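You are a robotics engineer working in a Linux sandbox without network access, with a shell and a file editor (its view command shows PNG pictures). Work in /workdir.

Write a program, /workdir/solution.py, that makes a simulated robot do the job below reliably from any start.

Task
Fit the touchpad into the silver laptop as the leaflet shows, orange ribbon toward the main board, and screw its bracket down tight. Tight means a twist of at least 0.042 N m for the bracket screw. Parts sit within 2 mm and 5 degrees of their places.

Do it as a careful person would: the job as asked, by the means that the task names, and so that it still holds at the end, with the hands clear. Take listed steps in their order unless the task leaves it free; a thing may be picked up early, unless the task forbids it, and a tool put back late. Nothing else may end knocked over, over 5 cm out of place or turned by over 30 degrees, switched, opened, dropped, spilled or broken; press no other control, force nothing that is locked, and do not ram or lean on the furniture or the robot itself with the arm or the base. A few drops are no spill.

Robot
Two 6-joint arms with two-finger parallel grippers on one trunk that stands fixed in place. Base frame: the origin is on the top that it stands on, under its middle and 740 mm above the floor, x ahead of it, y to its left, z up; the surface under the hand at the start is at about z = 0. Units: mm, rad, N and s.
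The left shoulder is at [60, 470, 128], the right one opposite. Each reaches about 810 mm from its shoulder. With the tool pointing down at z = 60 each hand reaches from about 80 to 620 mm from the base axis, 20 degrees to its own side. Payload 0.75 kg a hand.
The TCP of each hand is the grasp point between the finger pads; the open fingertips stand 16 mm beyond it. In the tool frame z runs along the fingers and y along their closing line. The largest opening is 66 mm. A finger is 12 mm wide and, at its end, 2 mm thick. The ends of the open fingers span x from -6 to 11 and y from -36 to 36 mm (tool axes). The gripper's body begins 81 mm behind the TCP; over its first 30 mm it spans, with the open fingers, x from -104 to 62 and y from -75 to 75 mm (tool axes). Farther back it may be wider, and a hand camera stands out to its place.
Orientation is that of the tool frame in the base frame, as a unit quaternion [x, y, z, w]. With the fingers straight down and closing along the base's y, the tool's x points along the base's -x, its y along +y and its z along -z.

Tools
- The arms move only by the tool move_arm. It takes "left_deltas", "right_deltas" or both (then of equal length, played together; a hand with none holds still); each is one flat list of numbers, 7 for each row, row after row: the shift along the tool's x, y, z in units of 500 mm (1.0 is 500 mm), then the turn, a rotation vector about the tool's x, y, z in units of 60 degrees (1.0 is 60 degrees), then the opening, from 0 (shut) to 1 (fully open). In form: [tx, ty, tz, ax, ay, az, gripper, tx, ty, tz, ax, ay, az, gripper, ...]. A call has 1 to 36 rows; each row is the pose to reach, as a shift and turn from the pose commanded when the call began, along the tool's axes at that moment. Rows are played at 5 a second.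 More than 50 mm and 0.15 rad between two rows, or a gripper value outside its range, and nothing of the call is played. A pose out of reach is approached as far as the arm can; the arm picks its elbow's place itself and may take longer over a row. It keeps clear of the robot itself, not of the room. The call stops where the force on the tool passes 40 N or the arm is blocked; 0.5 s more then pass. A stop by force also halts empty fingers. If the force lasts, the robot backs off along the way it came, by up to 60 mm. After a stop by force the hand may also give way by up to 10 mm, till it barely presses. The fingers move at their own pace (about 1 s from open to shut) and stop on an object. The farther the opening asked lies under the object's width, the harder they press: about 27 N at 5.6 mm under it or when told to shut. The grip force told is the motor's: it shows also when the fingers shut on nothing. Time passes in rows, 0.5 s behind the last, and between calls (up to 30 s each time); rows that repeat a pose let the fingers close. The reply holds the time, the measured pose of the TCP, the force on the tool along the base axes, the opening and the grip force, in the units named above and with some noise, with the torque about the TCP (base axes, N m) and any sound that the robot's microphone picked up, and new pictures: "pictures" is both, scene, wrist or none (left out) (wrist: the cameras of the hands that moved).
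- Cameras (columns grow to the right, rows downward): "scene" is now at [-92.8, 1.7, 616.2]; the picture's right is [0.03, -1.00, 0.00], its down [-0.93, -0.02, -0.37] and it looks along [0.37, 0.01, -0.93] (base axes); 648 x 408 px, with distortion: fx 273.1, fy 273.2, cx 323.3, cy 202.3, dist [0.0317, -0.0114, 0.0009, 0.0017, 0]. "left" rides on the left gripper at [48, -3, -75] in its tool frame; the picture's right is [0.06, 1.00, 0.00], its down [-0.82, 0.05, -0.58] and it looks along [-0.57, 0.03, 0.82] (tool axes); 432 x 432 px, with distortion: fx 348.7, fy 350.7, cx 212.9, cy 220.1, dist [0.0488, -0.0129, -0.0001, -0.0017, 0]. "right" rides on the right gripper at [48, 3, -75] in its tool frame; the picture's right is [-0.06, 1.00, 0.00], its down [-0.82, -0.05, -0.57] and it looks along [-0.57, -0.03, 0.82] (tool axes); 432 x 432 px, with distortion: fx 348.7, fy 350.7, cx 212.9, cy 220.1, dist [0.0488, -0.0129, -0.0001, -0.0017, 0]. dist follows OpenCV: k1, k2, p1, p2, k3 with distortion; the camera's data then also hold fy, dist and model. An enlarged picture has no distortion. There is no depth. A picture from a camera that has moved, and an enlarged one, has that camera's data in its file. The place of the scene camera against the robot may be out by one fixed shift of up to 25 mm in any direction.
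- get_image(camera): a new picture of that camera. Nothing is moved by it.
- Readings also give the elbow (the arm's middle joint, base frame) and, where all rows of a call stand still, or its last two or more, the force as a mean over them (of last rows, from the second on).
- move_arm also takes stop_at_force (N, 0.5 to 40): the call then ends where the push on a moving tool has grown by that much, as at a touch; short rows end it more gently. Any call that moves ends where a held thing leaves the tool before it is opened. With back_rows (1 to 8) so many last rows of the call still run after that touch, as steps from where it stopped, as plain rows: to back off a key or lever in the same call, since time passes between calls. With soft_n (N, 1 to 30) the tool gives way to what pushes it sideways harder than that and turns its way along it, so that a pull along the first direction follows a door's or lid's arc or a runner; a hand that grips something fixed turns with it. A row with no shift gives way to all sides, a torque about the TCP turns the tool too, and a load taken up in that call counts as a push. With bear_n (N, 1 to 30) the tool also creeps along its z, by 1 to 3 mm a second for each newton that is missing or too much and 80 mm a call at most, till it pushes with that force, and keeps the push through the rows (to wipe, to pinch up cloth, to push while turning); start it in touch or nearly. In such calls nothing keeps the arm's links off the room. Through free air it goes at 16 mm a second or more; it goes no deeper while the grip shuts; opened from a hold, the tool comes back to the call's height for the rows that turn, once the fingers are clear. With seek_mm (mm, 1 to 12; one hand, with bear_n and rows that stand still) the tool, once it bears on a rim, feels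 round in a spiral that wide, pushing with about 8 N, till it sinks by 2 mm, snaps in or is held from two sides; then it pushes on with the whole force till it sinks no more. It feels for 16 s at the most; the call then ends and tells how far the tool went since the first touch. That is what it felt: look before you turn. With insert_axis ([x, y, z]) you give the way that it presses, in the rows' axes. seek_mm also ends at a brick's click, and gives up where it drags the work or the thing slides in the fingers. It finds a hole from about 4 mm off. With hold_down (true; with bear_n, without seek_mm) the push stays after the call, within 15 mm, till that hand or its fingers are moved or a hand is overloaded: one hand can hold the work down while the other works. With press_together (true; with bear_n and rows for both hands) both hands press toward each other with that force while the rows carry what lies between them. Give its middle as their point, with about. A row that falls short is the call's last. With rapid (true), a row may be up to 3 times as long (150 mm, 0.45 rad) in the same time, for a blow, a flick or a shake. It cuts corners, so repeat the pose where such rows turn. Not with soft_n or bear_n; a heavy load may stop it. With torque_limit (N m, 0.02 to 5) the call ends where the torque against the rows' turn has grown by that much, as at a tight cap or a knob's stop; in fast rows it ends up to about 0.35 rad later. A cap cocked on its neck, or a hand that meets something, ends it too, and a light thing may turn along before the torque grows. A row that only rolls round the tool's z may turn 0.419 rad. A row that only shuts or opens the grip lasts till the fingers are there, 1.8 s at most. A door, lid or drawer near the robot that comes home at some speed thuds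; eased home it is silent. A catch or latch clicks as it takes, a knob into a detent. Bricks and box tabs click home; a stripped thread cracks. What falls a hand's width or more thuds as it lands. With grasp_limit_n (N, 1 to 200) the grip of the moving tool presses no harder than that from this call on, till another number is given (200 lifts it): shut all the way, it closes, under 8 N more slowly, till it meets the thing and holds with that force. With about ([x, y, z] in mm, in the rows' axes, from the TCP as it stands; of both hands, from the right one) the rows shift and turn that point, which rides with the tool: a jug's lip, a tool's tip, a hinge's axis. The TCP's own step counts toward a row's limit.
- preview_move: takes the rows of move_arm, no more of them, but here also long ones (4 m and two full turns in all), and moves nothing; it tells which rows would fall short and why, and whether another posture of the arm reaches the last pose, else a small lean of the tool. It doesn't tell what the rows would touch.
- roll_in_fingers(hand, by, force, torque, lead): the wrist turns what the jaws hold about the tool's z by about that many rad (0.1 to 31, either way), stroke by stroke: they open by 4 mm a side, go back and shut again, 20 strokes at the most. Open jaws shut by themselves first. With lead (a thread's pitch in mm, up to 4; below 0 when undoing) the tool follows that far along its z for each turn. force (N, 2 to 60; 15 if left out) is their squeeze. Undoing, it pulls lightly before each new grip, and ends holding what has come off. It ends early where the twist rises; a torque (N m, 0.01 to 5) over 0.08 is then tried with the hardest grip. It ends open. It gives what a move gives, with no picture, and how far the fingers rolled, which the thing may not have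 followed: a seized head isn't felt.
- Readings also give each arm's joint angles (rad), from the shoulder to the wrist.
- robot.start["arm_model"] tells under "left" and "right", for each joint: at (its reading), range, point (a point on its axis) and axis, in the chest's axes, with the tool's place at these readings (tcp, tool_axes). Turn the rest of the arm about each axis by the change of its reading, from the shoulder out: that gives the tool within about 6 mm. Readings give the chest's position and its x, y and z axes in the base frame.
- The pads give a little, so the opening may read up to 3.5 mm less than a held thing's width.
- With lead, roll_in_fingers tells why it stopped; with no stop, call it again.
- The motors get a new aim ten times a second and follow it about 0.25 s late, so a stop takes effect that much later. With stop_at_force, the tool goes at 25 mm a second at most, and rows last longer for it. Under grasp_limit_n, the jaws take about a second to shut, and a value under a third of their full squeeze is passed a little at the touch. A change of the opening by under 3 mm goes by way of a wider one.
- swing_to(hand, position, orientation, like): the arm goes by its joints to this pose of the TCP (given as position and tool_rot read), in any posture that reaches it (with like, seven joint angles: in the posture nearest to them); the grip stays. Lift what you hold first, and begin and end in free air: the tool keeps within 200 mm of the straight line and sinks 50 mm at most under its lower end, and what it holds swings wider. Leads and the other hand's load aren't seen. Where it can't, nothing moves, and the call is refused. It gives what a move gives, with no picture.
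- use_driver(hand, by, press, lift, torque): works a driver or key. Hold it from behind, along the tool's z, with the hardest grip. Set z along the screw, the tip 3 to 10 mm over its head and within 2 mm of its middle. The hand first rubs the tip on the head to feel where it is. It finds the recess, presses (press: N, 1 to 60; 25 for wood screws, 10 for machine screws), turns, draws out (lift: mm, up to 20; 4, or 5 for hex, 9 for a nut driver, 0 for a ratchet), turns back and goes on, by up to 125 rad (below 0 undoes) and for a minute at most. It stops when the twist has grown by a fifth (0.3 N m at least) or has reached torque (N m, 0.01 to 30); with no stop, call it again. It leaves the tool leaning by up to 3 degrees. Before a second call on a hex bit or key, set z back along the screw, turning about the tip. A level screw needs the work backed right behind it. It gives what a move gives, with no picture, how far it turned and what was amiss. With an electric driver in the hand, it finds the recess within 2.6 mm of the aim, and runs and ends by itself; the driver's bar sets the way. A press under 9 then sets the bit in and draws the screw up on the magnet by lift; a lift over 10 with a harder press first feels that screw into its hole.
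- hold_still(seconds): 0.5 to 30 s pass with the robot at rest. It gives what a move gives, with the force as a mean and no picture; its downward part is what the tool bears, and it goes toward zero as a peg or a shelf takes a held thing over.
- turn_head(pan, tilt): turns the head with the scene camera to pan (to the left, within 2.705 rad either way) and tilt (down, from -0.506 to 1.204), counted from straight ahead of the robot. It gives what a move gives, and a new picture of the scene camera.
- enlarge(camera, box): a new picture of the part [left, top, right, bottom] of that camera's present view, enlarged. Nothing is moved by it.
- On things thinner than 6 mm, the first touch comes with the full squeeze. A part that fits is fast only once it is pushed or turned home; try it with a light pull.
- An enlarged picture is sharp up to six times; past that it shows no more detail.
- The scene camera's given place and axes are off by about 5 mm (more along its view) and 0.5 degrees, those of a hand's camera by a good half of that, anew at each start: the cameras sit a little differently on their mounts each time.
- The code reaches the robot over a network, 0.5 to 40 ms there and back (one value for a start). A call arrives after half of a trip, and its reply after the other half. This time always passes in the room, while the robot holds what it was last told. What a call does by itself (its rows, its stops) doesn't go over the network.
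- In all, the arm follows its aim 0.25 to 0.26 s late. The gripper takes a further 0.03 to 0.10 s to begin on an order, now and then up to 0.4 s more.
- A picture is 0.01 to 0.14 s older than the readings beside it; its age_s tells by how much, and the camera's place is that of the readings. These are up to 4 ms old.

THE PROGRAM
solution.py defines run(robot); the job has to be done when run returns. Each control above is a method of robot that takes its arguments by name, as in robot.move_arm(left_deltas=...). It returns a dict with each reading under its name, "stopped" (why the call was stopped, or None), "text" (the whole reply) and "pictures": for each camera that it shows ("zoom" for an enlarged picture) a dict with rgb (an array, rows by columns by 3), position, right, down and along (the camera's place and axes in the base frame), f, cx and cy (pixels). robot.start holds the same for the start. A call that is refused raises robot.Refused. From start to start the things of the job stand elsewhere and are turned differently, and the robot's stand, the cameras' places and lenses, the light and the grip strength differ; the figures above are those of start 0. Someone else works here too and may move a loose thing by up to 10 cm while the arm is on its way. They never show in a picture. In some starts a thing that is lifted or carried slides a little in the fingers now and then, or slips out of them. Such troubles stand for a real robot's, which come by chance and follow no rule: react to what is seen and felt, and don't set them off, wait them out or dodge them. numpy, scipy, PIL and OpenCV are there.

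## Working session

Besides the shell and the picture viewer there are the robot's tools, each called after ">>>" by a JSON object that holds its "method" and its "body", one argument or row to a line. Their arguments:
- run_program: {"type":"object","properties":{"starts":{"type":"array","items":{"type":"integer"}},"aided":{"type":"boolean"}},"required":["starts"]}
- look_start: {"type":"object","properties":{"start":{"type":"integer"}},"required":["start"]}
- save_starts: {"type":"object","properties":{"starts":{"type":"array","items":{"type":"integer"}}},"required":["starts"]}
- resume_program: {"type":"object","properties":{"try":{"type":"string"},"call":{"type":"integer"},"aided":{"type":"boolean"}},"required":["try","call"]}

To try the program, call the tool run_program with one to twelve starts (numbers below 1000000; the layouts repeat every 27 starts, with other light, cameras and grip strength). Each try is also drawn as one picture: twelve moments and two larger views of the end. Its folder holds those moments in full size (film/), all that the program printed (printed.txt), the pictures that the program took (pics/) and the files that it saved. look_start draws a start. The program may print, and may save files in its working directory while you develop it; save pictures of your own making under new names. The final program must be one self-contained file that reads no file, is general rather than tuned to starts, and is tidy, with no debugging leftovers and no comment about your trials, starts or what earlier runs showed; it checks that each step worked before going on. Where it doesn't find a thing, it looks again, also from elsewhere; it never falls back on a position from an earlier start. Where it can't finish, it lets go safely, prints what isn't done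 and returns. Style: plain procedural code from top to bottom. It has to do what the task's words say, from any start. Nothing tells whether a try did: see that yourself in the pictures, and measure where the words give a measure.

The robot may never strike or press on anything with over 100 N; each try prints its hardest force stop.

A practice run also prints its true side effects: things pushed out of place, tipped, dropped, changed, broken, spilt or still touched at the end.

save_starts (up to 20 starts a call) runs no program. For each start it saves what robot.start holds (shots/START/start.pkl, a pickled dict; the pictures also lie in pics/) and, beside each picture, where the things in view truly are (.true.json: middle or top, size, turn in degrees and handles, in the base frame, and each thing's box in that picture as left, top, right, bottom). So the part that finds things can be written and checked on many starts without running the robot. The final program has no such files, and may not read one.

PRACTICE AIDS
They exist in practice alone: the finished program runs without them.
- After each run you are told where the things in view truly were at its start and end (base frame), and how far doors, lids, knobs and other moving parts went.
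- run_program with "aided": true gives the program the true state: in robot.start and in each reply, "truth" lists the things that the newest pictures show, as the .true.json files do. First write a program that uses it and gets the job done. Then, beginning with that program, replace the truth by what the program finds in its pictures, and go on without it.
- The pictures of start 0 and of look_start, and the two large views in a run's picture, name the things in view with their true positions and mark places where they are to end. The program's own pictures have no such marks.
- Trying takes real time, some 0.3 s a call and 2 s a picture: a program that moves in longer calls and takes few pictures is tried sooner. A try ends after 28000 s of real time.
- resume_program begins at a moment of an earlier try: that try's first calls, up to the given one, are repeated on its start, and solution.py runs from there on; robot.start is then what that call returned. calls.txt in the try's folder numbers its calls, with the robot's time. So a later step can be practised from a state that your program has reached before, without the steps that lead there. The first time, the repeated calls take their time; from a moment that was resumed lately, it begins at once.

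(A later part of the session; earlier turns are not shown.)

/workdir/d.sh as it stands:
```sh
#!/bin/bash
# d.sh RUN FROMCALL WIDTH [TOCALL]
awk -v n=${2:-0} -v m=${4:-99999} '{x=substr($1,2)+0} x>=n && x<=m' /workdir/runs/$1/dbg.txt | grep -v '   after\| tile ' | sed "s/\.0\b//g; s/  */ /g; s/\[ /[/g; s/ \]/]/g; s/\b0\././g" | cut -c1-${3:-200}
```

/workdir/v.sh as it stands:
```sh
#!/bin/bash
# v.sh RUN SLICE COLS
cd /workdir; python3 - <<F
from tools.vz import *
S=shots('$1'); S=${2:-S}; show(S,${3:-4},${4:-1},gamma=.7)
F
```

```bash
cd /workdir; ./d.sh 081_start87 695 220 790
```

```text
[696 914s] twist .51 .135 8 [-.1 -2.7 11.2] [154, -30, 14] y-13 t0
[696 914s] STROKE 3.05 [-.01 1.05] .49 [-.1 -2.7 11.2] .26 .51 tight .28 12 [154, -30, 14] y-13 t0
[696 914s] pressed [-.01 1.05 -2.56] [-.1 -2.7 11.2] .26
[697 916s] STEP tighten screw 3 1244
[701 924s] locate screwdriver 1 .73 [. . -. .18 -.08 -.] @ [155.91 -60.7 182.24]
[701 924s] bit [-.23 .17 43.5] [.91 -.23 -92.49] True
[701 924s] locate bit .43 .41 [-12.83 10.03 .05 2.82 .39 7.18] @ [142.48 -50.68 46.29]
[701 924s] locate bit .62 .97 [.1 -.01 . .15 1.23 7.13] @ [155.42 -60.73 46.24]
[701 924s] locate bit .56 .96 [.1 -.02 -. -.14 1.5 -7.61] @ [155.41 -60.73 46.24]
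[701 924s] locate bit .51 .96 [.1 -.02 -. -.36 1.38 -22.59] @ [155.41 -60.73 46.24]
[701 924s] locate bit .48 .54 [-13.51 9.63 .07 3.95 1.33 -13.56] @ [141.81 -51.09 46.31]
[701 924s] locate bit .41 .49 [-8.49 -11.24 .03 -1.99 .41 3.89] @ [146.83 -71.96 46.28]
[701 924s] locate screwdriver 1 .73 [. . -. . . -.] @ [155.76 -60.68 182.24]
[701 924s] bit [-.14 .2 43.5] [.76 -.28 -92.5] True
[701 924s] locate bit .37 .4 [-1.59 -.23 -.02 -.15 1. 3.55] @ [153.82 -60.96 46.23]
[701 924s] locate bit .6 .97 [. -. -. .16 1.28 7.12] @ [155.42 -60.73 46.24]
[701 924s] locate bit .55 .97 [. -. . -.1 1.54 -7.64] @ [155.41 -60.73 46.25]
[701 924s] locate bit .48 .91 [-.01 -.04 -. -.52 1.87 -21.42] @ [155.4 -60.77 46.24]
[701 924s] locate bit .44 .44 [-.39 -.62 . -1.77 -.16 -4.38] @ [155.02 -61.35 46.25]
[701 924s] locate bit .39 .6 [-1.19 -.18 -.04 -.18 1.36 -9.61] @ [154.23 -60.91 46.2]
[701 924s] FOUND BIT 1 [-.13 .2 43.5] [.76 -.28 -92.5]
[706 929s] locate screwdriver 1 .58 [-. -. . -.07 -.08 .] @ [168.83 79.76 170.17]
[706 929s] bit [-.13 .2 43.5] [.76 -.28 -92.5] 0
[706 929s] TROUBLE drive_screw the screwdriver slid in the fingers
[711 933s] locate screwdriver 1 .75 [. . -. . .05 -.] @ [155.68 -63.36 181.11]
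[711 933s] bit [-.24 .17 43.5] [.76 -.28 -92.5] True
[711 933s] locate bit .43 .36 [-12.88 9.88 .03 1.88 .35 5.76] @ [141.88 -54.09 45.15]
[711 933s] locate bit .63 1 [.02 -.08 . .05 1.41 6.77] @ [154.79 -64.06 45.12]
[711 933s] locate bit .59 1 [-. -.13 . -.41 1.65 -7.04] @ [154.76 -64.1 45.12]
[711 933s] locate bit .52 1 [-.01 -.13 -. -.72 1.46 -21.72] @ [154.76 -64.11 45.11]
[711 933s] locate bit .5 .72 [-1.1 -.26 .02 -.17 1.62 4.27] @ [153.66 -64.24 45.14]
[711 933s] locate bit .46 .64 [-.76 -.26 -. -.3 .95 1.16] @ [154.01 -64.23 45.12]
[711 933s] locate screwdriver 1 .75 [. . -. -. -. -.] @ [155.64 -63.23 181.11]
[711 933s] bit [-.23 .26 43.5] [.75 -.41 -92.49] True
[711 933s] locate bit .41 .6 [-1.36 -.27 -. -.27 1.52 6.08] @ [153.43 -64.33 45.12]
[711 933s] locate bit .61 1 [-. . -. .14 1.42 6.78] @ [154.79 -64.06 45.12]
[711 933s] locate bit .57 1 [-.03 -.04 . -.32 1.66 -7.04] @ [154.76 -64.1 45.12]
[711 933s] locate bit .49 1 [-.03 -.05 -. -.65 1.49 -21.69] @ [154.76 -64.11 45.12]
[711 933s] locate bit .48 .54 [-.7 -.25 .01 -.66 .96 -.72] @ [154.09 -64.31 45.12]
[711 933s] locate bit .44 .63 [-.78 -.17 . -.22 .94 1.24] @ [154.01 -64.23 45.12]
[711 933s] FOUND BIT 1 [-.23 .25 43.5] [.75 -.41 -92.49]
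[716 938s] locate screwdriver 1 .6 [-. -. . -.09 -.09 .] @ [168.37 78.89 170.98]
[716 938s] bit [-.3 .54 43.5] [.75 -.41 -92.49] True
[716 938s] locate screw's head .75 1 [-2.08 -.5 . -. -. .] @ [167.18 79.43 20.3]
[717 941s] tap -4 [2.45 -.71 3.84] -1.9 .39
[718 943s] tap 1 [.39 1.2 1.67] 1.1 .45
[719 946s] tap -.07 [-.59 -1.29 1.83] -1 .46
[720 948s] tap -4 [-.92 -.16 4.02] -2.1 .78
[721 951s] tap 1 [.09 -.02 -.05] -2.2 .34
[722 953s] tap 1.65 [-.09 -.29 -.17] -1.8 .41
[723 956s] tap 1.6 [.01 -.03 -.99] -2.5 .23
[724 957s] pressed [-.03 .07 -1.18] [-1.9 -6.7 7.3] .26
[725 961s] STROKE 5.53 [.05 .36] 3.88 [1.5 6.3 15.7] .4 2.79 free .03 12.2 [153, 87, 16] y-180 t0
[725 961s] pressed [.05 .36 -1.65] [1.5 6.3 15.7] .4
[730 967s] locate screwdriver 1 .15 [. . -. 1.13 .28 -.] @ [165.49 79.12 163.37]
[730 967s] bit [-.3 .54 43.5] [.75 -.41 -92.49] 0
[730 967s] TROUBLE drive_screw the screwdriver slid in the fingers
[736 972s] locate screwdriver 1 .65 [-. . -. .11 -.03 -.] @ [156.46 -60.76 180.61]
[736 972s] bit [-.18 .3 43.5] [.75 -.41 -92.49] True
[736 972s] locate bit .45 .6 [-1.36 -.22 -. .11 1.52 13.56] @ [154.25 -62.13 44.61]
[736 972s] locate bit .63 1 [.02 -.02 -. .13 1.13 6.99] @ [155.63 -61.93 44.62]
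[736 972s] locate bit .59 1 [.01 -.03 . -.18 1.29 -7.62] @ [155.62 -61.94 44.62]
[736 972s] locate bit .52 1 [.01 -.04 -. -.43 .96 -22.41] @ [155.62 -61.94 44.62]
[736 972s] locate bit .49 .71 [-1.18 -.18 .03 .12 1.67 4.25] @ [154.43 -62.08 44.64]
[736 972s] locate bit .48 .75 [-1.16 -.23 . -.42 1.49 -9.06] @ [154.45 -62.13 44.62]
[736 972s] locate screwdriver 1 .65 [-. . -. . . .] @ [156.43 -60.72 180.61]
[736 972s] bit [-.17 .32 43.5] [.73 -.45 -92.49] True
[736 972s] locate bit .44 .6 [-1.33 -.19 -. .16 1.59 14.33] @ [154.29 -62.12 44.62]
[736 972s] locate bit .61 1 [. -. -. .15 1.13 6.99] @ [155.63 -61.93 44.62]
[736 972s] locate bit .57 1 [-. -.01 . -.15 1.3 -7.62] @ [155.62 -61.94 44.62]
[736 972s] locate bit .49 1 [-. -.02 -. -.4 .96 -22.4] @ [155.62 -61.94 44.62]
[736 972s] locate bit .47 .71 [-1.19 -.16 .02 .13 1.71 4.25] @ [154.43 -62.08 44.64]
[736 972s] locate bit .46 .75 [-1.17 -.21 . -.39 1.48 -9.16] @ [154.45 -62.13 44.62]
[736 972s] FOUND BIT 1 [-.17 .32 43.5] [.73 -.45 -92.49]
[742 978s] locate screwdriver 1 .17 [. . -. 1.02 .2 -.] @ [165.17 77.8 165.77]
[742 978s] bit [-.17 .32 43.5] [.73 -.45 -92.49] 0
[742 978s] TROUBLE drive_screw the screwdriver slid in the fingers
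[748 983s] locate screwdriver 1 .75 [. -. -. -.05 .01 .] @ [155.49 -62.81 183.22]
[748 983s] bit [-.21 .44 43.5] [.73 -.45 -92.49] True
[748 983s] locate bit .43 .36 [-13. 10.15 .05 2.26 .23 6.23] @ [141.91 -52.67 47.26]
[748 983s] locate bit .64 1 [-.07 -.04 -. -. 1.35 7.26] @ [154.84 -62.86 47.21]
[748 983s] locate bit .58 1 [-.08 -.06 . -.38 1.59 -7.06] @ [154.83 -62.88 47.22]
[748 983s] locate bit .52 1 [-.08 -.05 -. -.6 1.44 -22.19] @ [154.84 -62.88 47.22]
[748 983s] locate bit .49 .73 [-.1 -.22 -.01 -1.28 .01 -32.61] @ [154.81 -63.04 47.21]
[748 983s] locate bit .47 .65 [-.92 -.19 -. -.3 1.2 .67] @ [154. -63.01 47.21]
[748 983s] locate screwdriver 1 .75 [. -. -. . -. -.] @ [155.6 -62.75 183.22]
[748 983s] bit [-.28 .46 43.5] [.85 -.48 -92.49] True
[748 983s] locate bit .4 1 [-.02 .01 -.05 .33 1.53 21.73] @ [154.82 -62.85 47.17]
[748 983s] locate bit .62 1 [-. -. -. .03 1.32 7.28] @ [154.84 -62.86 47.22]
[748 983s] locate bit .56 1 [-.01 -.02 -. -.35 1.57 -7.08] @ [154.83 -62.88 47.22]
[748 983s] locate bit .5 1 [-.01 -.02 -. -.62 1.51 -22.21] @ [154.83 -62.88 47.21]
[748 983s] locate bit .47 .76 [-.03 -.17 -.01 -1.34 .17 -33.27] @ [154.82 -63.02 47.21]
[748 983s] locate bit .46 .65 [-.85 -.15 -. -.26 1.2 .68] @ [153.99 -63.01 47.21]
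[748 983s] FOUND BIT 1 [-.3 .44 43.5] [.88 -.45 -92.49]
[753 988s] locate screwdriver 1 .2 [. . -. .87 .22 -.] @ [165.59 79.03 168.97]
[753 988s] bit [-.3 .44 43.5] [.88 -.45 -92.49] 0
[753 988s] TROUBLE drive_screw the screwdriver slid in the fingers
[758 992s] locate screwdriver 1 .77 [. -. -. -.01 .04 -.] @ [154.17 -64.7 178.41]
[758 992s] bit [-.4 .46 43.5] [.88 -.45 -92.49] True
[758 992s] locate bit .44 .98 [.05 -.03 -.04 .33 1.42 19.51] @ [152.79 -65.35 42.37]
[758 992s] locate bit .65 1 [.02 -.02 -. .13 1.06 5.17] @ [152.76 -65.35 42.42]
[758 992s] locate bit .6 .99 [-.01 -.06 . -.34 1.43 -8.41] @ [152.73 -65.38 42.42]
[758 992s] locate bit .53 1 [.01 -.05 -. -.6 1.08 -24.41] @ [152.75 -65.37 42.42]
[758 992s] locate bit .51 .66 [-1.14 -.15 .03 .17 1.49 2.44] @ [151.6 -65.48 42.45]
[758 992s] locate bit .47 .65 [-.78 -.19 . -.2 .84 -.87] @ [151.95 -65.51 42.42]
[758 992s] locate screwdriver 1 .77 [. -. -. -. . -.] @ [154.14 -64.66 178.41]
[758 992s] bit [-.39 .49 43.5] [.85 -.5 -92.49] True
[758 992s] locate bit .42 .98 [-.02 . -.05 .46 1.67 19.49] @ [152.74 -65.35 42.37]
[758 992s] locate bit .62 1 [. . . .17 1.07 5.19] @ [152.76 -65.35 42.42]
[758 992s] locate bit .58 .99 [-.03 -.04 . -.31 1.44 -8.39] @ [152.73 -65.38 42.42]
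[758 992s] locate bit .5 1 [-.01 -.02 -. -.57 1.09 -24.42] @ [152.75 -65.37 42.41]
[758 992s] locate bit .48 .7 [-1.1 -.2 .02 -.16 1.58 5.11] @ [151.66 -65.55 42.44]
[758 992s] locate bit .45 .65 [-.8 -.17 . -.17 .83 -.76] @ [151.96 -65.51 42.42]
[758 992s] FOUND BIT 1 [-.39 .49 43.5] [.85 -.49 -92.49]
[764 998s] locate screwdriver 1 .17 [. . -. 1.19 .5 .] @ [165.56 79.23 171.4]
[764 998s] bit [-.39 .49 43.5] [.85 -.49 -92.49] 0
[764 998s] TROUBLE drive_screw the screwdriver slid in the fingers
[770 1003s] locate screwdriver 1 .72 [-. . -. .31 -.94 .01] @ [155.49 -62. 180.61]
[770 1003s] bit [1.95 .21 43.5] [.85 -.49 -92.49] True
[770 1003s] locate bit .44 1 [.24 -.23 . -.04 1.41 20.46] @ [156.79 -62.87 44.62]
[770 1003s] locate bit .67 1 [.24 -.23 . -.1 1.33 5.5] @ [156.79 -62.87 44.62]
[770 1003s] locate bit .6 1 [.24 -.23 . -.19 1.42 -9.42] @ [156.79 -62.87 44.62]
[770 1003s] locate bit .54 1 [.23 -.24 -. -.38 1.5 -24.09] @ [156.78 -62.88 44.61]
[770 1003s] locate bit .52 .6 [-.09 -.63 -. -1.13 .04 -19.76] @ [156.46 -63.27 44.61]
[770 1003s] locate bit .45 .72 [-.87 -.44 -.01 -.56 1.2 -9.95] @ [155.68 -63.09 44.61]
[770 1003s] locate screwdriver 1 .67 [-. . -. -.01 -.01 -.] @ [155.13 -61.66 180.6]
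[770 1003s] bit [2.15 .51 43.5] [.57 -.91 -92.49] True
[770 1003s] locate bit .42 .56 [-1.23 -.18 -.03 -.2 1.15 9.77] @ [155.58 -63.08 44.59]
[770 1003s] locate bit .64 1 [-.02 .03 -. .15 1.44 5.5] @ [156.79 -62.87 44.62]
[770 1003s] locate bit .58 1 [-.02 .03 . .14 1.37 -9.37] @ [156.79 -62.87 44.62]
[770 1003s] locate bit .51 1 [-.03 .02 -.01 -.06 1.64 -24.06] @ [156.78 -62.88 44.61]
[770 1003s] locate bit .49 .59 [-.37 -.4 -. -.87 .1 -18.24] @ [156.44 -63.3 44.62]
[770 1003s] locate bit .44 .72 [-1.12 -.19 -.01 -.25 1.16 -9.92] @ [155.69 -63.09 44.61]
[770 1003s] FOUND BIT 1 [2.14 .48 43.5] [.59 -.85 -92.49]
[775 1007s] locate screwdriver 1 .53 [-. -. . -.08 -.15 -.] @ [162.55 76.88 166.14]
[775 1007s] bit [2.14 .48 43.5] [.59 -.85 -92.49] 0
[775 1007s] TROUBLE drive_screw the screwdriver slid in the fingers
[781 1012s] locate screwdriver 1 .78 [. . -. -.09 -.01 -.] @ [150.84 -64.42 179.96]
[781 1012s] bit [2.12 .68 43.49] [.59 -.85 -92.49] True
[781 1012s] locate bit .45 .59 [-1.62 -.19 -.03 -.24 1.19 5.48] @ [151.3 -65.67 43.95]
[781 1012s] locate bit .66 1 [-.09 .08 -. .05 1.21 5.16] @ [152.83 -65.4 43.98]
[781 1012s] locate bit .61 1 [-.09 .07 -. .07 1.15 -9.44] @ [152.83 -65.41 43.98]
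[781 1012s] locate bit .54 1 [-.09 .07 -. .13 1.04 -24.45] @ [152.83 -65.41 43.97]
[781 1012s] locate bit .53 .46 [-.74 -.23 -.01 -.76 .5 -3.45] @ [152.19 -65.71 43.97]
[781 1012s] locate bit .47 .66 [-.88 -.08 -.02 -.13 .83 3.38] @ [152.04 -65.56 43.96]
[781 1012s] locate screwdriver 1 .77 [. -. -. -. -. -.] @ [150.97 -64.54 179.96]
[781 1012s] bit [2.06 .6 43.5] [.69 -.71 -92.49] True
[781 1012s] locate bit .43 .59 [-1.59 -.28 -.03 -.36 1.25 3.39] @ [151.25 -65.68 43.95]
[781 1012s] locate bit .64 1 [-.01 .01 -. -.03 1.17 5.15] @ [152.83 -65.4 43.98]
[781 1012s] locate bit .59 1 [-.01 -. -. -.03 1.12 -9.42] @ [152.83 -65.41 43.98]
[781 1012s] locate bit .51 1 [-.01 -. -. .02 1.01 -24.48] @ [152.83 -65.41 43.97]
[781 1012s] locate bit .5 .45 [-.65 -.29 -.01 -.84 .56 -3.76] @ [152.19 -65.7 43.97]
[781 1012s] locate bit .45 .66 [-.8 -.15 -.02 -.22 .82 3.42] @ [152.04 -65.56 43.96]
[781 1012s] FOUND BIT 1 [2.05 .59 43.5] [.7 -.7 -92.49]
[786 1017s] locate screwdriver 1 .6 [-. -. . -.08 -.04 -.] @ [165.88 75.78 167.62]
[786 1017s] bit [1.94 .77 43.5] [.7 -.7 -92.49] True
[786 1017s] locate screw's head .75 1 [-.03 .21 . -. -. -.] @ [167.14 79.64 19.69]
[787 1020s] tap -4 [1.05 -.22 4.96] -1.9 .59
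[788 1022s] tap -4 [.71 -.25 4.55] -1 .19
[789 1025s] tap 1 [.27 .6 1.55] 3.9 .07
[790 1027s] tap .05 [-.03 .45 1.54] 1.1 .18
```

```bash
cd /workdir; cat tools/vz.py; cat src/x_dbg.py; cat src/f_look.py; cat src/w_run.py
```

```text
from tools.lg import *
def dbg(*a): pass
def shot(*a,**k): pass
DEG=np.array([1,1,1,57.3,57.3,57.3]); TAG={}
for f in sorted(glob.glob('/workdir/src/[a-w]_*.py')): exec(compile(open(f).read(),f,'exec'))
def campose(p):
    T=np.eye(4); U,_,V=np.linalg.svd(np.c_[p['right'],p['down'],p['along']]); T[:3,:3]=U@V; T[:3,3]=p['position']; return T
def draw(view,items,k=2,raw=None):
    im=np.clip(view['rgb'][:,:,::-1] if raw is None else raw[:,:,::-1],0,255).astype('u1').copy()
    e=cv2.morphologyEx(view['clear'],cv2.MORPH_GRADIENT,np.ones((2,2),'u1'))>0; im[e]=(255,128,0)
    im=cv2.resize(im,None,fx=k,fy=k,interpolation=cv2.INTER_CUBIC)
    for o,T in items:
        _,px,n,d,s=lay_out(view,o,T)
        for p,ok,dd in zip(px,s,d):
            if abs(p).max()<5000: cv2.circle(im,tuple(int(v) for v in (((p+.5)*k-.5)*8).round()),8,((0,0,255) if dd<1 else (0,255,255)) if ok else (255,0,255),-1,cv2.LINE_AA,3)
    return im
from scipy.optimize import least_squares
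def bundle(views,Ts,build,par,free,rounds=3,span=3,slack=[30]*3+[.2]*3,priors=None,reach=0.5,minshare=.5):
    par=dict(par)
    for r in range(rounds):
        H=np.zeros((len(free),)*2); g=np.zeros(len(free)); allr=[]
        for i,v in enumerate(views):
            vs=v if isinstance(v,list) else [v]
            pr=None if priors is None else priors[i]
            Ts[i],sh,_=fit([(v,build(par,v)) for v in vs],Ts[i],slack,reach,pr)
            if sh<minshare: continue
            A=[np.zeros((6,len(free)))];B=[np.diag(2/np.array(slack))];R=[np.zeros(6) if pr is None else 2*gap(np.eye(4),inv(Ts[i])@pr)/slack]
            for v in vs:
                o=build(par,v); os_=[build({**par,k:par[k]+1e-4},v) for k in free]
                pts,px,n,d,s=lay_out(v,o,Ts[i])
                sc=v['f']/np.median(project(v,apply(Ts[i],pts))[1])
                off=find_edges(v,px,n,o[:,9:12],max(span,span*sc/6)); ok=s&np.isfinite(off)&(d<2.5)
                sg=np.hypot(max(.35,.04*sc)*span/3,d)[ok]; res=off[ok]/sg; w=1/np.sqrt(1+(res/2)**2)/sg
                def dv(P,T): return ((project(v,apply(T,P))[0]-px)*n).sum(1)[ok]
                A.append(np.array([dv(pts+(q[:,:3]-o[:,:3] if len(q)==len(o) else 0),Ts[i])/1e-4 for q in os_]).T*w[:,None])
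                B.append(np.array([dv(pts,Ts[i]@pose(e[:3],e[3:]))/1e-5 for e in np.eye(6)*1e-5]).T*w[:,None]); R.append(off[ok]*w); allr.append(off[ok])
            A,B,R=np.vstack(A),np.vstack(B),np.concatenate(R)
            Q=np.linalg.qr(B)[0]; A-=Q@(Q.T@A); H+=A.T@A; g+=A.T@R
        H+=np.eye(len(free)); dlt=np.linalg.solve(H,g)
        for k,x in zip(free,dlt): par[k]+=x
    sd=np.sqrt(np.diag(np.linalg.inv(H)))
    print('mad px %.3f'%np.median(np.abs(np.concatenate(allr))),' '.join(f'{k}={par[k]:.2f}({s:.2f})' for k,s in zip(free,sd)))
    return par
def tool(s,h):
    return pose(s[h+'_position'],Rot.from_quat(s[h+'_tool_rot']).as_rotvec())
def fuse(ch,s,h):
    q=np.array(s[h+'_joint angles'])[JOINTS]; T,J=forward(ch,q); w=1/np.array([.06]*3+[.0008]*3)
    A=np.vstack([J*w[:,None],np.eye(6)/.0006]); return q+np.linalg.lstsq(A,np.r_[gap(T,tool(s,h))*w,np.zeros(6)],rcond=None)[0],J,q
def table(L,ch,h):
    D=[]
    for l in L:
        if h+'_position' not in l: continue
        q,J,qr=fuse(ch,l,h); C=np.eye(4);C[:3,3],C[:3,:3]=l['cmd'][h]; qc=backward(ch,C,q)
        D.append((np.full(6,l['t']),qc,q,J.T@np.r_[np.array(l[h+'_wrist_force'])/1000,l[h+'_moment']],qr))
    return np.array(D)

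def shots(run):
    S=[]
    with open(glob.glob(f'/workdir/runs/{run}/views.pkl')[0],'rb') as f:
        while True:
            try: s=pickle.load(f)
            except Exception: break
            v=s['view']; v['rgb']=v['rgb'].astype('f4'); v['clear']=np.unpackbits(v['clear'],1)[:,:v['rgb'].shape[1]]*np.uint8(255); S.append(s)
    return S
def show(S,cols=4,k=1,out='/tmp/a.png',marks=True,gamma=1):
    ims=[]
    for s in S:
        im=draw(s['view'],s['items'] if marks else [],k,255*(s['view']['rgb']/255)**gamma); cv2.putText(im,f"{s['n']} {s['name']}",(4,16),0,.55,(0,255,255),1); ims.append(im)
    mont(ims,out,cols)
import re
def notes(l):
    return [x for x in l.get('text','').split('\n') if not re.match(r'(t:|left_|right_|chest|head pan|left joints allow|right joints allow)',x) and x.strip()]
def trace(run,h,a,b,point=(0,0,0)):
    L=load(run)
    for i in range(a,min(b+1,len(L)-1)):
        l=L[i]
        if l['what']!='move_arm' or h+'_deltas' not in l['kw']: continue
        A=L[i+1]['arms'][h]; A0=l['arms'][h]; T=tip(A)
        print(l['n'],l['t'],len(l['kw'][h+'_deltas'])//7,np.round(apply(T,point),2),'tilt',np.round(T[:2,2]*57.3,2),'dq',np.round((A['angles']-A0['angles'])*1000,1),'lag',np.round((backward(A['chain'],A['aim'],A['angles'])-A['angles'])*1000,1)[:5],'m',np.round(A0['lag'][:4].ravel()*1000,1))
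import pickle as _pk, time as _tm
TAG={'tag':None,'n':0,'t0':_tm.time(),'state':{},'arms':{}}
class Spy:
    def __init__(s,robot):
        s._r=robot; s.start=robot.start; s.Refused=robot.Refused; s._log('start',{},robot.start)
    def _log(s,name,kw,r):
        TAG['state'].update({k:v for k,v in r.items() if k not in('pictures','truth','text','arm_model')})
        if 'truth' in r: TAG['truth']=r['truth']
        d=dict(r); d['what']=('zoom '+kw['camera']) if name=='enlarge' else name; d['kw']=kw; d['tag']=TAG['tag']; d['state']=dict(TAG['state']); d['n']=TAG['n']; d.setdefault('pictures',{})
        d['arms']={h:{k:v for k,v in a.items() if k not in('robot','reply','lens','holds')} for h,a in TAG['arms'].items()}
        d['holds']={h:a['holds'] and a['holds']['name'] for h,a in TAG['arms'].items()}
        if TAG.get('job'): d['job']={k:{a:b for a,b in t.items() if a not in('outline','later_outline','around','information','body')} if isinstance(t,dict) else t for k,t in TAG['job'].items() if k not in('robot','left','right')}
        if name=='enlarge': d['pictures']={}
        if name=='start' and 'first' in TAG: d['first']=TAG['first']
        for k,t in (TAG.get('job') or {}).items():
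            if isinstance(t,dict) and isinstance(t.get('outline'),np.ndarray) and TAG.setdefault('outl',{}).get(k) is not t['outline']:
                TAG['outl'][k]=t['outline']; d.setdefault('outl',{})[k]=t['outline']
        d['real']=_tm.time()-TAG['t0']
        with open('log.pkl','ab') as f: _pk.dump(d,f)
    def __getattr__(s,name):
        def call(**kw):
            r=getattr(s._r,name)(**kw); TAG['n']+=1; s._log(name,kw,r); return r
        return call
def dbg(*a):
    with open('dbg.txt','a') as f: print('[%d %.0fs]'%(TAG['n'],TAG['state'].get('t',0)),*[np.round(x,2) if isinstance(x,(float,np.ndarray)) else x for x in a],file=f)
np.set_printoptions(suppress=True,linewidth=200)
DEG=np.array([1,1,1,57.3,57.3,57.3])
_make_arm=make_arm
def make_arm(robot,hand):
    a=_make_arm(robot,hand); TAG['arms'][hand]=a; return a

def shot(name,view,items,k=2):
    TAG['shots']=TAG.get('shots',0)+1
    with open('views.pkl','ab') as f: _pk.dump(dict(n=TAG['n'],name=name,view=dict(view,rgb=view['rgb'].round().astype('u1'),clear=np.packbits(view['clear']>0,1)),items=items),f)
def truth(name):
    return [t for t in TAG.get('truth',[]) if t['name']==name]
def near(name,T):
    L=[t for t in TAG.get('truth',[]) if t['name'].endswith(name)]
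    L=sorted(L,key=lambda t:np.hypot(*(np.array(t['centre'][:2])+TAG['job']['right']['offset'][8:10]-T[:2,3])))[:1]
    return ' '.join('%s y%d t%d'%([round(v) for v in t['centre']],t['yaw'],t['tilt']) for t in L)
# ---------------------------------------------------------------- looking with a hand's camera

FREE = [30, 30, 30, 0.15, 0.15, 0.3]
LEVEL = [30, 30, 0.3, 0.004, 0.004, 0.3]
LYING = [30, 30, 5, 0.003, 0.003, 0.3]
UPRIGHT = [30, 30, 5, 0.015, 0.015, 0.001]


def zoom_box(lens, camera, points, margin=6.0):
    """The part of a camera's picture that holds the points, with the picture's proportions."""
    size = np.array(lens["rgb"].shape[1::-1], float)
    if points is None:
        return [0, 0, int(size[0]), int(size[1])]
    pixels = project(dict(lens, pose=camera), points)[0]
    low, high = np.clip(pixels.min(0) - margin, 0, size), np.clip(pixels.max(0) + margin, 0, size)
    span = size * np.clip(((high - low) / size).max(), 1 / 6, 1)
    corner = np.clip((low + high - span) / 2, 0, size - span)
    return [int(round(v)) for v in (*corner, *(corner + span))]


def eye(arm):
    return tip(arm) @ arm["mount"]


def look(arm, points=None, fingers=False):
    """A view from the hand, enlarged round the points. The fingers are masked out unless they are asked for."""
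    send(arm, [arm["aim"]])
    reply = arm["robot"].enlarge(camera=arm["hand"], box=zoom_box(arm["lens"], eye(arm), points))
    view = make_view(reply["pictures"]["zoom"], eye(arm))
    for side in () if fingers else (-1, 1):
        hide(view, apply(tip(arm), finger_body(arm["width"], side)), 1 + view["f"] / 250)
    return view


def find_fingers(arm):
    """Corrects the camera's place on the hand from where it sees the fingertips. Tells whether it saw them."""
    view, outline, here = look(arm, fingers=True), finger_outline(arm["width"]), tip(arm)
    T, score = max((search(view, outline, here @ at(z=z), 9, [0], 0.3) for z in range(-8, 9, 2)),
                   key=lambda found: found[1])
    T, share, _ = fit([(view, outline)], T, [3, 3, 3, 0.005, 0.005, 0.005], 1.5, here)
    dbg('fingers', score, share, gap(np.eye(4), inv(here) @ T) * DEG); shot('fingers', view, [(outline, T)])  # DBG
    if share > 0.8:
        arm["mount"] = inv(T) @ view["pose"]
    return share > 0.8


def correct(arm, seen, known, information):
    """Corrects the arm's offsets so that a thing seen at one pose lies at its known one. Gives the hand's change."""
    before = tip(arm)
    slope = np.c_[jacobian_at(arm, seen[:3, 3]) @ offset_basis(arm, arm["angles"]), np.eye(6)[:, :3]]
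    axes = np.kron(np.eye(2), seen[:3, :3])
    noise = axes @ inv(information) @ axes.T + np.diag(np.square([0.2, 0.2, 0.2, 0.002, 0.002, 0.002]))
    spread = arm["offset_spread"] + np.diag(np.square([0.0005] * 8 + [0.1] * 3))
    gain = spread @ slope.T @ inv(slope @ spread @ slope.T + noise)
    arm["offset"] = arm["offset"] + gain @ gap(seen, known)
    arm["offset_spread"] = spread - gain @ slope @ spread
    return tip(arm) @ inv(before)


def outline_in(view, thing, T):
    """A thing's outline; that of a round thing depends on where it is seen from."""
    outline = thing["outline"]
    return outline(apply(inv(T), view["pose"][:3, 3])) if callable(outline) else outline


def yaws_within(turn, step):
    return np.linspace(-turn, turn, 2 * round(turn / step) + 1)


def refine(thing, view, prior, slack):
    T = prior
    for reach in (5, 2):
        T, share, information = fit([(view, outline_in(view, thing, T))], T, slack, reach * thing["cell"], prior)
    return T, share, information


def locate(thing, view, radius=0.0, turn=0.0, slack=None, heights=(0,)):
    """Finds a thing in a view, within a radius and turn of its pose. Keeps the new pose and tells if it is there."""
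    T, score = thing["pose"], 1.0
    if radius:
        yaws, cell = yaws_within(min(turn, thing["turn"]), 0.07), thing["cell"] * np.interp(radius, (8, 60), (1, 2))
        T, score = max((search(view, outline_in(view, thing, T), at(z=z) @ T, radius, yaws, cell) for z in heights),
                       key=lambda found: found[1])
    fits = [refine(thing, view, T @ guess, slack or thing["slack"]) for guess in [at(), *thing["guesses"]]]
    T, share, information = max(fits, key=lambda found: found[1])
    dbg('locate', thing['name'], score, share, gap(thing['pose'], T) * DEG, '@', T[:3, 3]); shot(thing['name'], view, [(outline_in(view, thing, T), T)])  # DBG
    if share < thing["least"] or (radius > 10 and score < 0.12):
        return False
    thing.update(pose=T, share=share, information=information)
    return True


def locate_in_hand(arm, view, radius=0.0, slack=None):
    """Measures anew how the held thing lies in the fingers. Tells whether it was seen."""
    thing = arm["holds"]
    thing["pose"] = tip(arm) @ thing["held"]
    seen = locate(thing, view, slack=slack) or (radius and locate(thing, view, radius, slack=slack))
    thing["held"] = inv(tip(arm)) @ thing["pose"]
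    return seen


def sight(arm, thing, view, radius, turn=0.0):
    """Corrects the arm's offsets by a view of a thing whose pose is known. Tells whether the thing was seen."""
    seen = dict(thing)
    if not locate(seen, view, radius, turn):
        return False
    for _ in range(2):
        seen["pose"] = correct(arm, seen["pose"], thing["pose"], seen["information"]) @ seen["pose"]
    dbg('   after', arm['offset'][:8] * 57.3, arm['offset'][8:])  # DBG
    return True


# ---------------------------------------------------------------- the job


def make_job(robot):
    tilts = [pose(turn=(0, tilt, 0)) for tilt in (-0.15, 0.15, -0.3, 0.3)]
    shifts = [at(1.5 * np.cos(angle), 1.5 * np.sin(angle)) for angle in np.arange(6) * np.pi / 3]
    pad = make_thing("touchpad", pad_outline(), 16, 1)
    pad.update(width=53, depth=3.8, top=4.2, body=box(48, 27, -4, 0), later_outline=pad_outline(),
               around=posts_outline(), guesses=tilts)
    bracket = make_thing("bracket", bracket_outline(LIGHT), 13.2, 1, np.pi / 2)
    bracket.update(width=39, depth=0, top=5.3, body=box(64, 20, -4, 8), later_outline=bracket_outline(ANY),
                   around=laptop_outline(), guesses=tilts)
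    hole = make_thing("hole", hole_outline(), 0, -1, 0, 0.3, [5, 5, 0.1, 0.001, 0.001, 0.001])
    rack = make_thing("screw rack", rack_outline(RACK_HOLES), 9, -1, np.pi / 2, slack=LYING)
    driver = make_thing("screwdriver", driver_outline, 0, -1, 0, 0.6, UPRIGHT)
    return dict(robot=robot, left=make_arm(robot, "left"), right=make_arm(robot, "right"), pad=pad, bracket=bracket,
                seat=make_thing("laptop", seat_outline(), 9.3, 0),
                rack=dict(rack, screws=RACK_HOLES),
                stand=make_thing("screwdriver's stand", stand_outline, 8, -1, 0, slack=UPRIGHT),
                hole=hole, socket=dict(hole, name="socket", outline=socket_outline()),
                head=dict(hole, name="screw's head", outline=head_outline(), least=0.8, guesses=shifts),
                screw=dict(hole, name="screw", outline=rim_outline(4, -LIGHT), width=5.7, length=SCREW_LENGTH),
                driver=dict(driver, width=12.3, length=DRIVER_LENGTH), heights=dict.fromkeys(POSTS, STARTED))


def look_round(job):
    for name in ("seat", "stand", "pad", "bracket"):
        find(job, job[name])


def change_hands(job):
    """The left hand makes room, and the right one learns its offsets over the fitted bracket."""
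    seat, bracket = job["seat"], job["bracket"]
    for name in ("stand", "rack"):
        find(job, job[name])
    bracket.update(pose=seat["pose"] @ at(z=bracket["top"]), z=seat["z"] + bracket["top"])
    seat["outline"] = np.vstack([laptop_outline(), moved(bracket["outline"], at(z=bracket["top"]))])
    bracket["outline"] = bracket_outline(ANY, [])
    calibrate(job, job["right"])


def attempt(job, step, *arguments):
    """Tries a step up to twelve times. Gives the last trouble, or None if the step worked."""
    for _ in range(12):
        try:
            step(job, *arguments)
            return None
        except (Trouble, job["robot"].Refused) as trouble:
            dbg('TROUBLE', step.__name__, trouble)  # DBG
            print(f"Trouble: {trouble}.")
            last = trouble
    return last


def let_go(job, arm):
    """Puts what a hand still holds back where it was taken."""
    if arm["holds"] is job["driver"]:
        attempt(job, put_driver_back)
    if arm["holds"]:
        goal = arm["holds"]["taken_from"] @ inv(arm["holds"]["held"])
        travel(job, arm, at(z=50) @ goal)
        move(arm, goal, 20, stop_at_force=15)
        release(arm, arm["width"] + 12)
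        move(arm, raised(tip(arm), 180), 60)


def run(robot):
    robot = Spy(robot)  # DBG
    job = make_job(robot)
    TAG['job'] = job  # DBG
    steps = [("find the things", look_round), ("measure the left arm", calibrate, job["left"]),
             ("fit the touchpad", fit_part, job["pad"]), ("fit the bracket", fit_part, job["bracket"]),
             ("measure the right arm", change_hands)]
    for k, post in enumerate(POSTS, 1):
        steps += [(f"set screw {k}", set_screw, post), (f"check screw {k}", check_screw, post)]
    steps += [(f"tighten screw {k}", drive_screw, post) for k, post in enumerate(POSTS, 1)]
    steps += [("put the screwdriver back", put_driver_back), ("take the hands clear", clear_hands)]
    for k, (name, step, *arguments) in enumerate(steps):
        dbg('STEP', name, round(_tm.time() - TAG['t0']))  # DBG
        trouble = attempt(job, step, *arguments)
        if trouble:
            for hand in ("left", "right"):
                attempt(job, let_go, job[hand])
            attempt(job, clear_hands)
            print(f"Stopped, because {trouble}. Not done: " + ", ".join(step[0] for step in steps[k:]) + ".")
            return
    print("The touchpad and its bracket are in, and the four screws are tight.")
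```

```bash
cd /workdir; ./v.sh 081_start87 "[s for s in S if s['name']=='screwdriver' and s['n'] in (701,706,716,730,742,775,786,835)][::1][:9]" 3 1.3; cat src/e_shapes.py | sed -n '/def collar_outline/,/^def [a-z_]*(/p'; grep -n "def driver_outline" -A22 src/e_shapes.py; cat src/b_vision.py
```

```text
def collar_outline(eye):
    outline = silhouette(round_body(COLLAR, 96), eye, WARM, step=0.3)
    return outline[(outline[:, 2] < -70) & (np.abs(outline[:, 1]) < 3.8)]


def driver_outline(eye):
87:def driver_outline(eye):
88-    return np.vstack([silhouette(round_body(CAP, 48), eye, WARM),
89-                      silhouette(round_body(COLLAR, 64), eye, WARM, [round_body(HANDLE)])])
90-
91-
92-def bit_outline(eye):
93-    """The two crossed blades and the shaft above them, about the screwdriver's end."""
94-    blade = np.vstack([box(radius, 0.46, z, z) for z, radius in BLADE])
95-    bodies = [blade, blade[:, [1, 0, 2]], round_body(SHAFT)]
96-    outline = np.vstack([silhouette(body, eye, -LIGHT, bodies[:k] + bodies[k + 1:], step)
97-                         for k, (body, step) in enumerate(zip(bodies, (0.15, 0.15, 1)))])
98-    return outline[outline[:, 2] < 20]
99-
100-
101-def stand_outline(eye):
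102-    return silhouette(round_body(FOOT, 64), eye, -GREEN, [round_body(TUBE)], 3)
103-
104-
105-def socket_outline():
106-    return circle(0, 0, 0, 2.65, -LIGHT, count=48)
107-
108-
109-def finger_outline(width):
# ---------------------------------------------------------------- finding outlines in pictures
#
# An outline is an array with one row for each edge point: its place (3), the edge's direction (3), the way out
# of the shape (3), the colour mix that is greater inside than outside (3) and the height of the wall below it.

LIGHT = np.array([1, 1, 1]) / 3
WARM = np.array([1.0, 0, -1.0])
BRASS = np.array([0.5, 0, -1.0])
GREEN = np.array([-1.0, 2.0, -1.0])
ANY = np.zeros(3)


def line(a, b, colour, wall=0.0, step=1.5):
    """An edge from a to b, with the inside on its left."""
    a, b = np.array(a, float), np.array(b, float)
    count = max(1, round(norm(b - a) / step))
    along = (b - a) / norm(b - a)
    places = a + np.outer((np.arange(count) + 0.5) / count, b - a)
    return np.c_[places, np.tile(np.r_[along, along[1], -along[0], 0, colour, wall], (count, 1))]


def rectangle(x0, x1, y0, y1, z, colour, wall=0.0, cut=0.7, step=1.5):
    sides = [((x0 + cut, y0), (x1 - cut, y0)), ((x1, y0 + cut), (x1, y1 - cut)),
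             ((x1 - cut, y1), (x0 + cut, y1)), ((x0, y1 - cut), (x0, y0 + cut))]
    return np.vstack([line((*a, z), (*b, z), colour, wall, step) for a, b in sides])


def circle(x, y, z, radius, colour, wall=0.0, count=24, hole=False):
    a = np.arange(count) * 2 * np.pi / count
    out = np.c_[np.cos(a), np.sin(a), 0 * a]
    along = np.c_[-np.sin(a), np.cos(a), 0 * a]
    sign = -1 if hole else 1
    return np.c_[out * radius + (x, y, z), sign * along, sign * out, np.tile(np.r_[colour, wall], (count, 1))]


def seen_from(eye, points):
    return (points - eye)[:, :2] / (eye - points)[:, 2:]


def silhouette(corners, eye, colour, hiders=(), step=1.0):
    """The outline that a convex body shows to an eye above it, where other convex bodies don't cover it."""
    hull = corners[ConvexHull(seen_from(eye, corners)).vertices]
    outline = np.vstack([line(a, b, colour, step=step) for a, b in zip(hull, np.roll(hull, 1, 0))])
    outline[:, 6:9] = outline[:, :3] - corners.mean(0)
    for hider in hiders:
        sides = ConvexHull(seen_from(eye, hider)).equations
        outline = outline[(seen_from(eye, outline[:, :3]) @ sides[:, :2].T + sides[:, 2] > 0).any(1)]
    return outline


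def moved(outline, T):
    turned = [outline[:, k:k + 3] @ T[:3, :3].T for k in (3, 6)]
    return np.hstack([apply(T, outline[:, :3]), *turned, outline[:, 9:]])


def project(view, points):
    """Pixels and depths of points that are given in the frame in which the view has its pose."""
    local = apply(inv(view["pose"]), points)
    depth = np.maximum(local[..., 2], 1.0)
    return local[..., :2] / depth[..., None] * view["f"] + (view["cx"], view["cy"]), depth


def on_plane(view, pixel, z):
    ray = view["pose"][:3, :3] @ ((pixel[0] - view["cx"]) / view["f"], (pixel[1] - view["cy"]) / view["f"], 1)
    return view["pose"][:3, 3] + ray * (z - view["pose"][2, 3]) / ray[2]


def sample(image, pixels, border=cv2.BORDER_REPLICATE):
    grid = np.clip(pixels, -1e4, 1e4).astype(np.float32)
    if grid.ndim == 2:
        return cv2.remap(image, grid[None], None, cv2.INTER_LINEAR, borderMode=border)[0]
    return cv2.remap(image, grid, None, cv2.INTER_LINEAR, borderMode=border)


def make_view(picture, camera):
    rgb = cv2.GaussianBlur(np.asarray(picture["rgb"], np.float32), (0, 0), 0.8)
    clear = np.zeros(rgb.shape[:2], np.uint8)
    clear[3:-3, 3:-3] = 255
    return dict(rgb=rgb, clear=clear, pose=camera, f=picture["f"], cx=picture["cx"], cy=picture["cy"])


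def hide(view, corners, margin=2):
    """Marks what lies behind a convex body as not seen."""
    hull = cv2.convexHull(np.clip(project(view, corners)[0], -3e4, 3e4).round().astype(np.int32))
    cv2.fillPoly(view["clear"], [hull], 0)
    cv2.polylines(view["clear"], [hull], True, 0, 2 * int(margin) + 1)


def is_clear(view, pixels):
    return sample(view["clear"], pixels, cv2.BORDER_CONSTANT) == 255


def outward(along, out):
    normals = along[:, ::-1] * (1, -1) / (np.linalg.norm(along, axis=1)[:, None] + 1e-9)
    return normals * np.where((normals * out).sum(1) < 0, -1, 1)[:, None]


def lay_out(view, outline, T):
    """Where an outline at pose T shows: points, pixels, outward normals, doubt (pixels) and what is in sight.

    Where the wall under an edge faces the camera, the edge may show anywhere on that wall."""
    points = outline[:, :3].copy()
    pixels = project(view, apply(T, points))[0]
    along = project(view, apply(T, points + 0.05 * outline[:, 3:6]))[0] - pixels
    out = project(view, apply(T, points + 0.05 * outline[:, 6:9]))[0] - pixels
    normals = outward(along, out)
    foot = project(view, apply(T, points - np.outer(outline[:, 12], (0, 0, 1))))[0]
    doubt = np.maximum(((foot - pixels) * normals).sum(1), 0) / 2
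    points[:, 2] -= (doubt > 0) * outline[:, 12] / 2
    pixels = project(view, apply(T, points))[0]
    return points, pixels, normals, doubt, is_clear(view, pixels)


def find_edges(view, pixels, normals, colours, reach, least=0.03):
    """Looks along each normal for the step in colour; gives its distance in pixels, nan where there is none."""
    steps = np.arange(-np.ceil(reach) - 1.5, np.ceil(reach) + 1.6, 0.5)
    spots = pixels[:, None] + normals[:, None] * steps[:, None]
    side = normals[:, None, ::-1] * (1, -1)
    rgb = sum(sample(view["rgb"], spots + k * side) for k in (-1, 0, 1)) / 3
    fall = (rgb[:, :-4] - rgb[:, 4:]) / 2
    fall = np.where(colours.any(1)[:, None], (fall * colours[:, None]).sum(2), np.sqrt((fall ** 2).mean(2)))
    steps = steps[2:-2]
    contrast = fall / (rgb.mean(2)[:, 2:-2] + 20) * is_clear(view, spots[:, 2:-2])
    peak = (fall[:, 1:-1] >= fall[:, :-2]) & (fall[:, 1:-1] > fall[:, 2:]) & (contrast[:, 1:-1] > least)
    merit = peak * np.sqrt(np.abs(contrast[:, 1:-1])) * np.exp(-0.7 * (steps[1:-1] / reach) ** 2)
    rows, best = np.arange(len(pixels)), merit.argmax(1) + 1
    a, b, c = fall[rows, best - 1], fall[rows, best], fall[rows, best + 1]
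    found = steps[best] + 0.25 * (a - c) / np.minimum(a - 2 * b + c, -1e-6)
    return np.where(merit.max(1) > 0, found, np.nan)


def fit(sights, T, slack, reach=3.0, prior=None):
    """Moves a thing from pose T onto its edges in the sights (view, outline), looking up to reach (mm) away.

    slack tells how far the pose may lie from the prior, along and about its own axes (mm, rad). Gives the
    pose, the share of the points in sight that met an edge, and the pose's information matrix."""
    prior = T if prior is None else prior
    stiffness = np.diag(1 / np.square(slack))
    share, information = 0.0, stiffness
    for shrink in (1, 0.7, 0.4, 0.2, 0.1, 0):
        matches, in_sight = [], 0
        for view, outline in sights:
            points, pixels, normals, doubt, seen = lay_out(view, outline, T)
            if seen.sum() < 3:
                continue
            scale = view["f"] / np.median(project(view, apply(T, points[seen]))[1])
            span = max(2.5, 0.15 * scale, reach * shrink * scale)
            seen &= doubt < span
            if not seen.any():
                continue
            in_sight += seen.sum()
            offset = find_edges(view, pixels[seen], normals[seen], outline[seen, 9:12], span)
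            use = np.flatnonzero(seen)[np.isfinite(offset)]
            target = (pixels[use] * normals[use]).sum(1) + offset[np.isfinite(offset)]
            noise = np.hypot(max(0.35, 0.04 * scale, reach * shrink * scale / 4), doubt[use])
            matches.append((view, points[use], normals[use], target, noise))
        if sum(len(match[1]) for match in matches) < 8:
            return T, 0.0, stiffness
        for _ in range(4):
            slopes, misses = [], []
            for view, points, normals, target, noise in matches:
                M = inv(view["pose"]) @ T
                local = apply(M, points)
                flat = local[:, :2] / local[:, 2:]
                pull = np.c_[normals, -(normals * flat).sum(1)] * view["f"] / local[:, 2:] @ M[:3, :3]
                slopes.append(np.c_[pull, np.cross(points, pull)] / noise[:, None])
                misses.append((target - ((flat * view["f"] + (view["cx"], view["cy"])) * normals).sum(1)) / noise)
            slopes, misses = np.vstack(slopes), np.concatenate(misses)
            weighted = slopes.T / (1 + (misses / 2.5) ** 2) ** 2
            information = weighted @ slopes / 4 + stiffness
            home = gap(np.eye(4), inv(T) @ prior)
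            step = np.linalg.solve(information, weighted @ misses / 4 + stiffness @ home)
            T = T @ pose(step[:3], step[3:])
        share = (np.abs(misses) < 2.5).sum() / max(in_sight, 20)
    return T, float(share), information


def doubled(x, y):
    """Directions at twice their angle, so that opposite ones agree."""
    return np.stack([x * x - y * y, 2 * x * y], -1)


def search(view, outline, T, radius, yaws, cell=1.0):
    """The pose in the plane of T, within radius and at one of the yaws, where the outline matches best; its score."""
    size = int(np.hypot(*outline[:, :2].T).max() / cell * 1.15) + 3
    half = size + int(radius / cell)
    x, y = np.meshgrid(*[np.arange(-half, half + 1) * cell] * 2)
    pixels, depth = project(view, apply(T, np.dstack([x, y, 0 * x])))
    soft = cv2.GaussianBlur(view["rgb"], (0, 0), max(0.3, 0.4 * cell * view["f"] / max(depth[half, half], 50)))
    flat = cv2.GaussianBlur(np.log(sample(soft, pixels) + 20), (0, 0), 1.5)
    clear = cv2.erode(is_clear(view, pixels).astype(np.uint8), np.ones((3, 3), np.uint8))
    dy, dx = np.gradient(flat, axis=(0, 1))
    fields = []
    for colour in np.unique(outline[:, 9:12], axis=0):
        slope = np.dstack([dx @ colour, dy @ colour]) if colour.any() else doubled(dx, dy).mean(2)
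        slope *= (clear / (np.linalg.norm(slope, axis=2) + (0.04 if colour.any() else 0.04 ** 2)))[..., None]
        fields.append((colour.any(), (outline[:, 9:12] == colour).all(1), slope.astype(np.float32)))
    eye = apply(inv(T), view["pose"][:3, 3])
    best = (-np.inf, T)
    for yaw in yaws:
        rays = apply(at(yaw=yaw), [outline[:, :3] + 0.05 * way for way in (0, outline[:, 3:6], outline[:, 6:9])]) - eye
        points, along, out = (eye - rays * eye[2] / rays[..., 2:])[..., :2]
        out = outward(along - points, out - points)
        cells = np.clip((points / cell).round().astype(int) + size, 0, 2 * size)
        score = 0
        for signed, chosen, slope in fields:
            stamp = np.zeros((2 * size + 1, 2 * size + 1, 2), np.float32)
            np.add.at(stamp, (cells[chosen, 1], cells[chosen, 0]), (-out if signed else doubled(*out.T))[chosen])
            score = score + cv2.matchTemplate(slope, stamp, cv2.TM_CCORR) / len(outline)
        _, top, _, (column, row) = cv2.minMaxLoc(score)
        if top > best[0]:
            best = (top, T @ at((column + size - half) * cell, (row + size - half) * cell, 0, yaw))
    return best[1], best[0]
```

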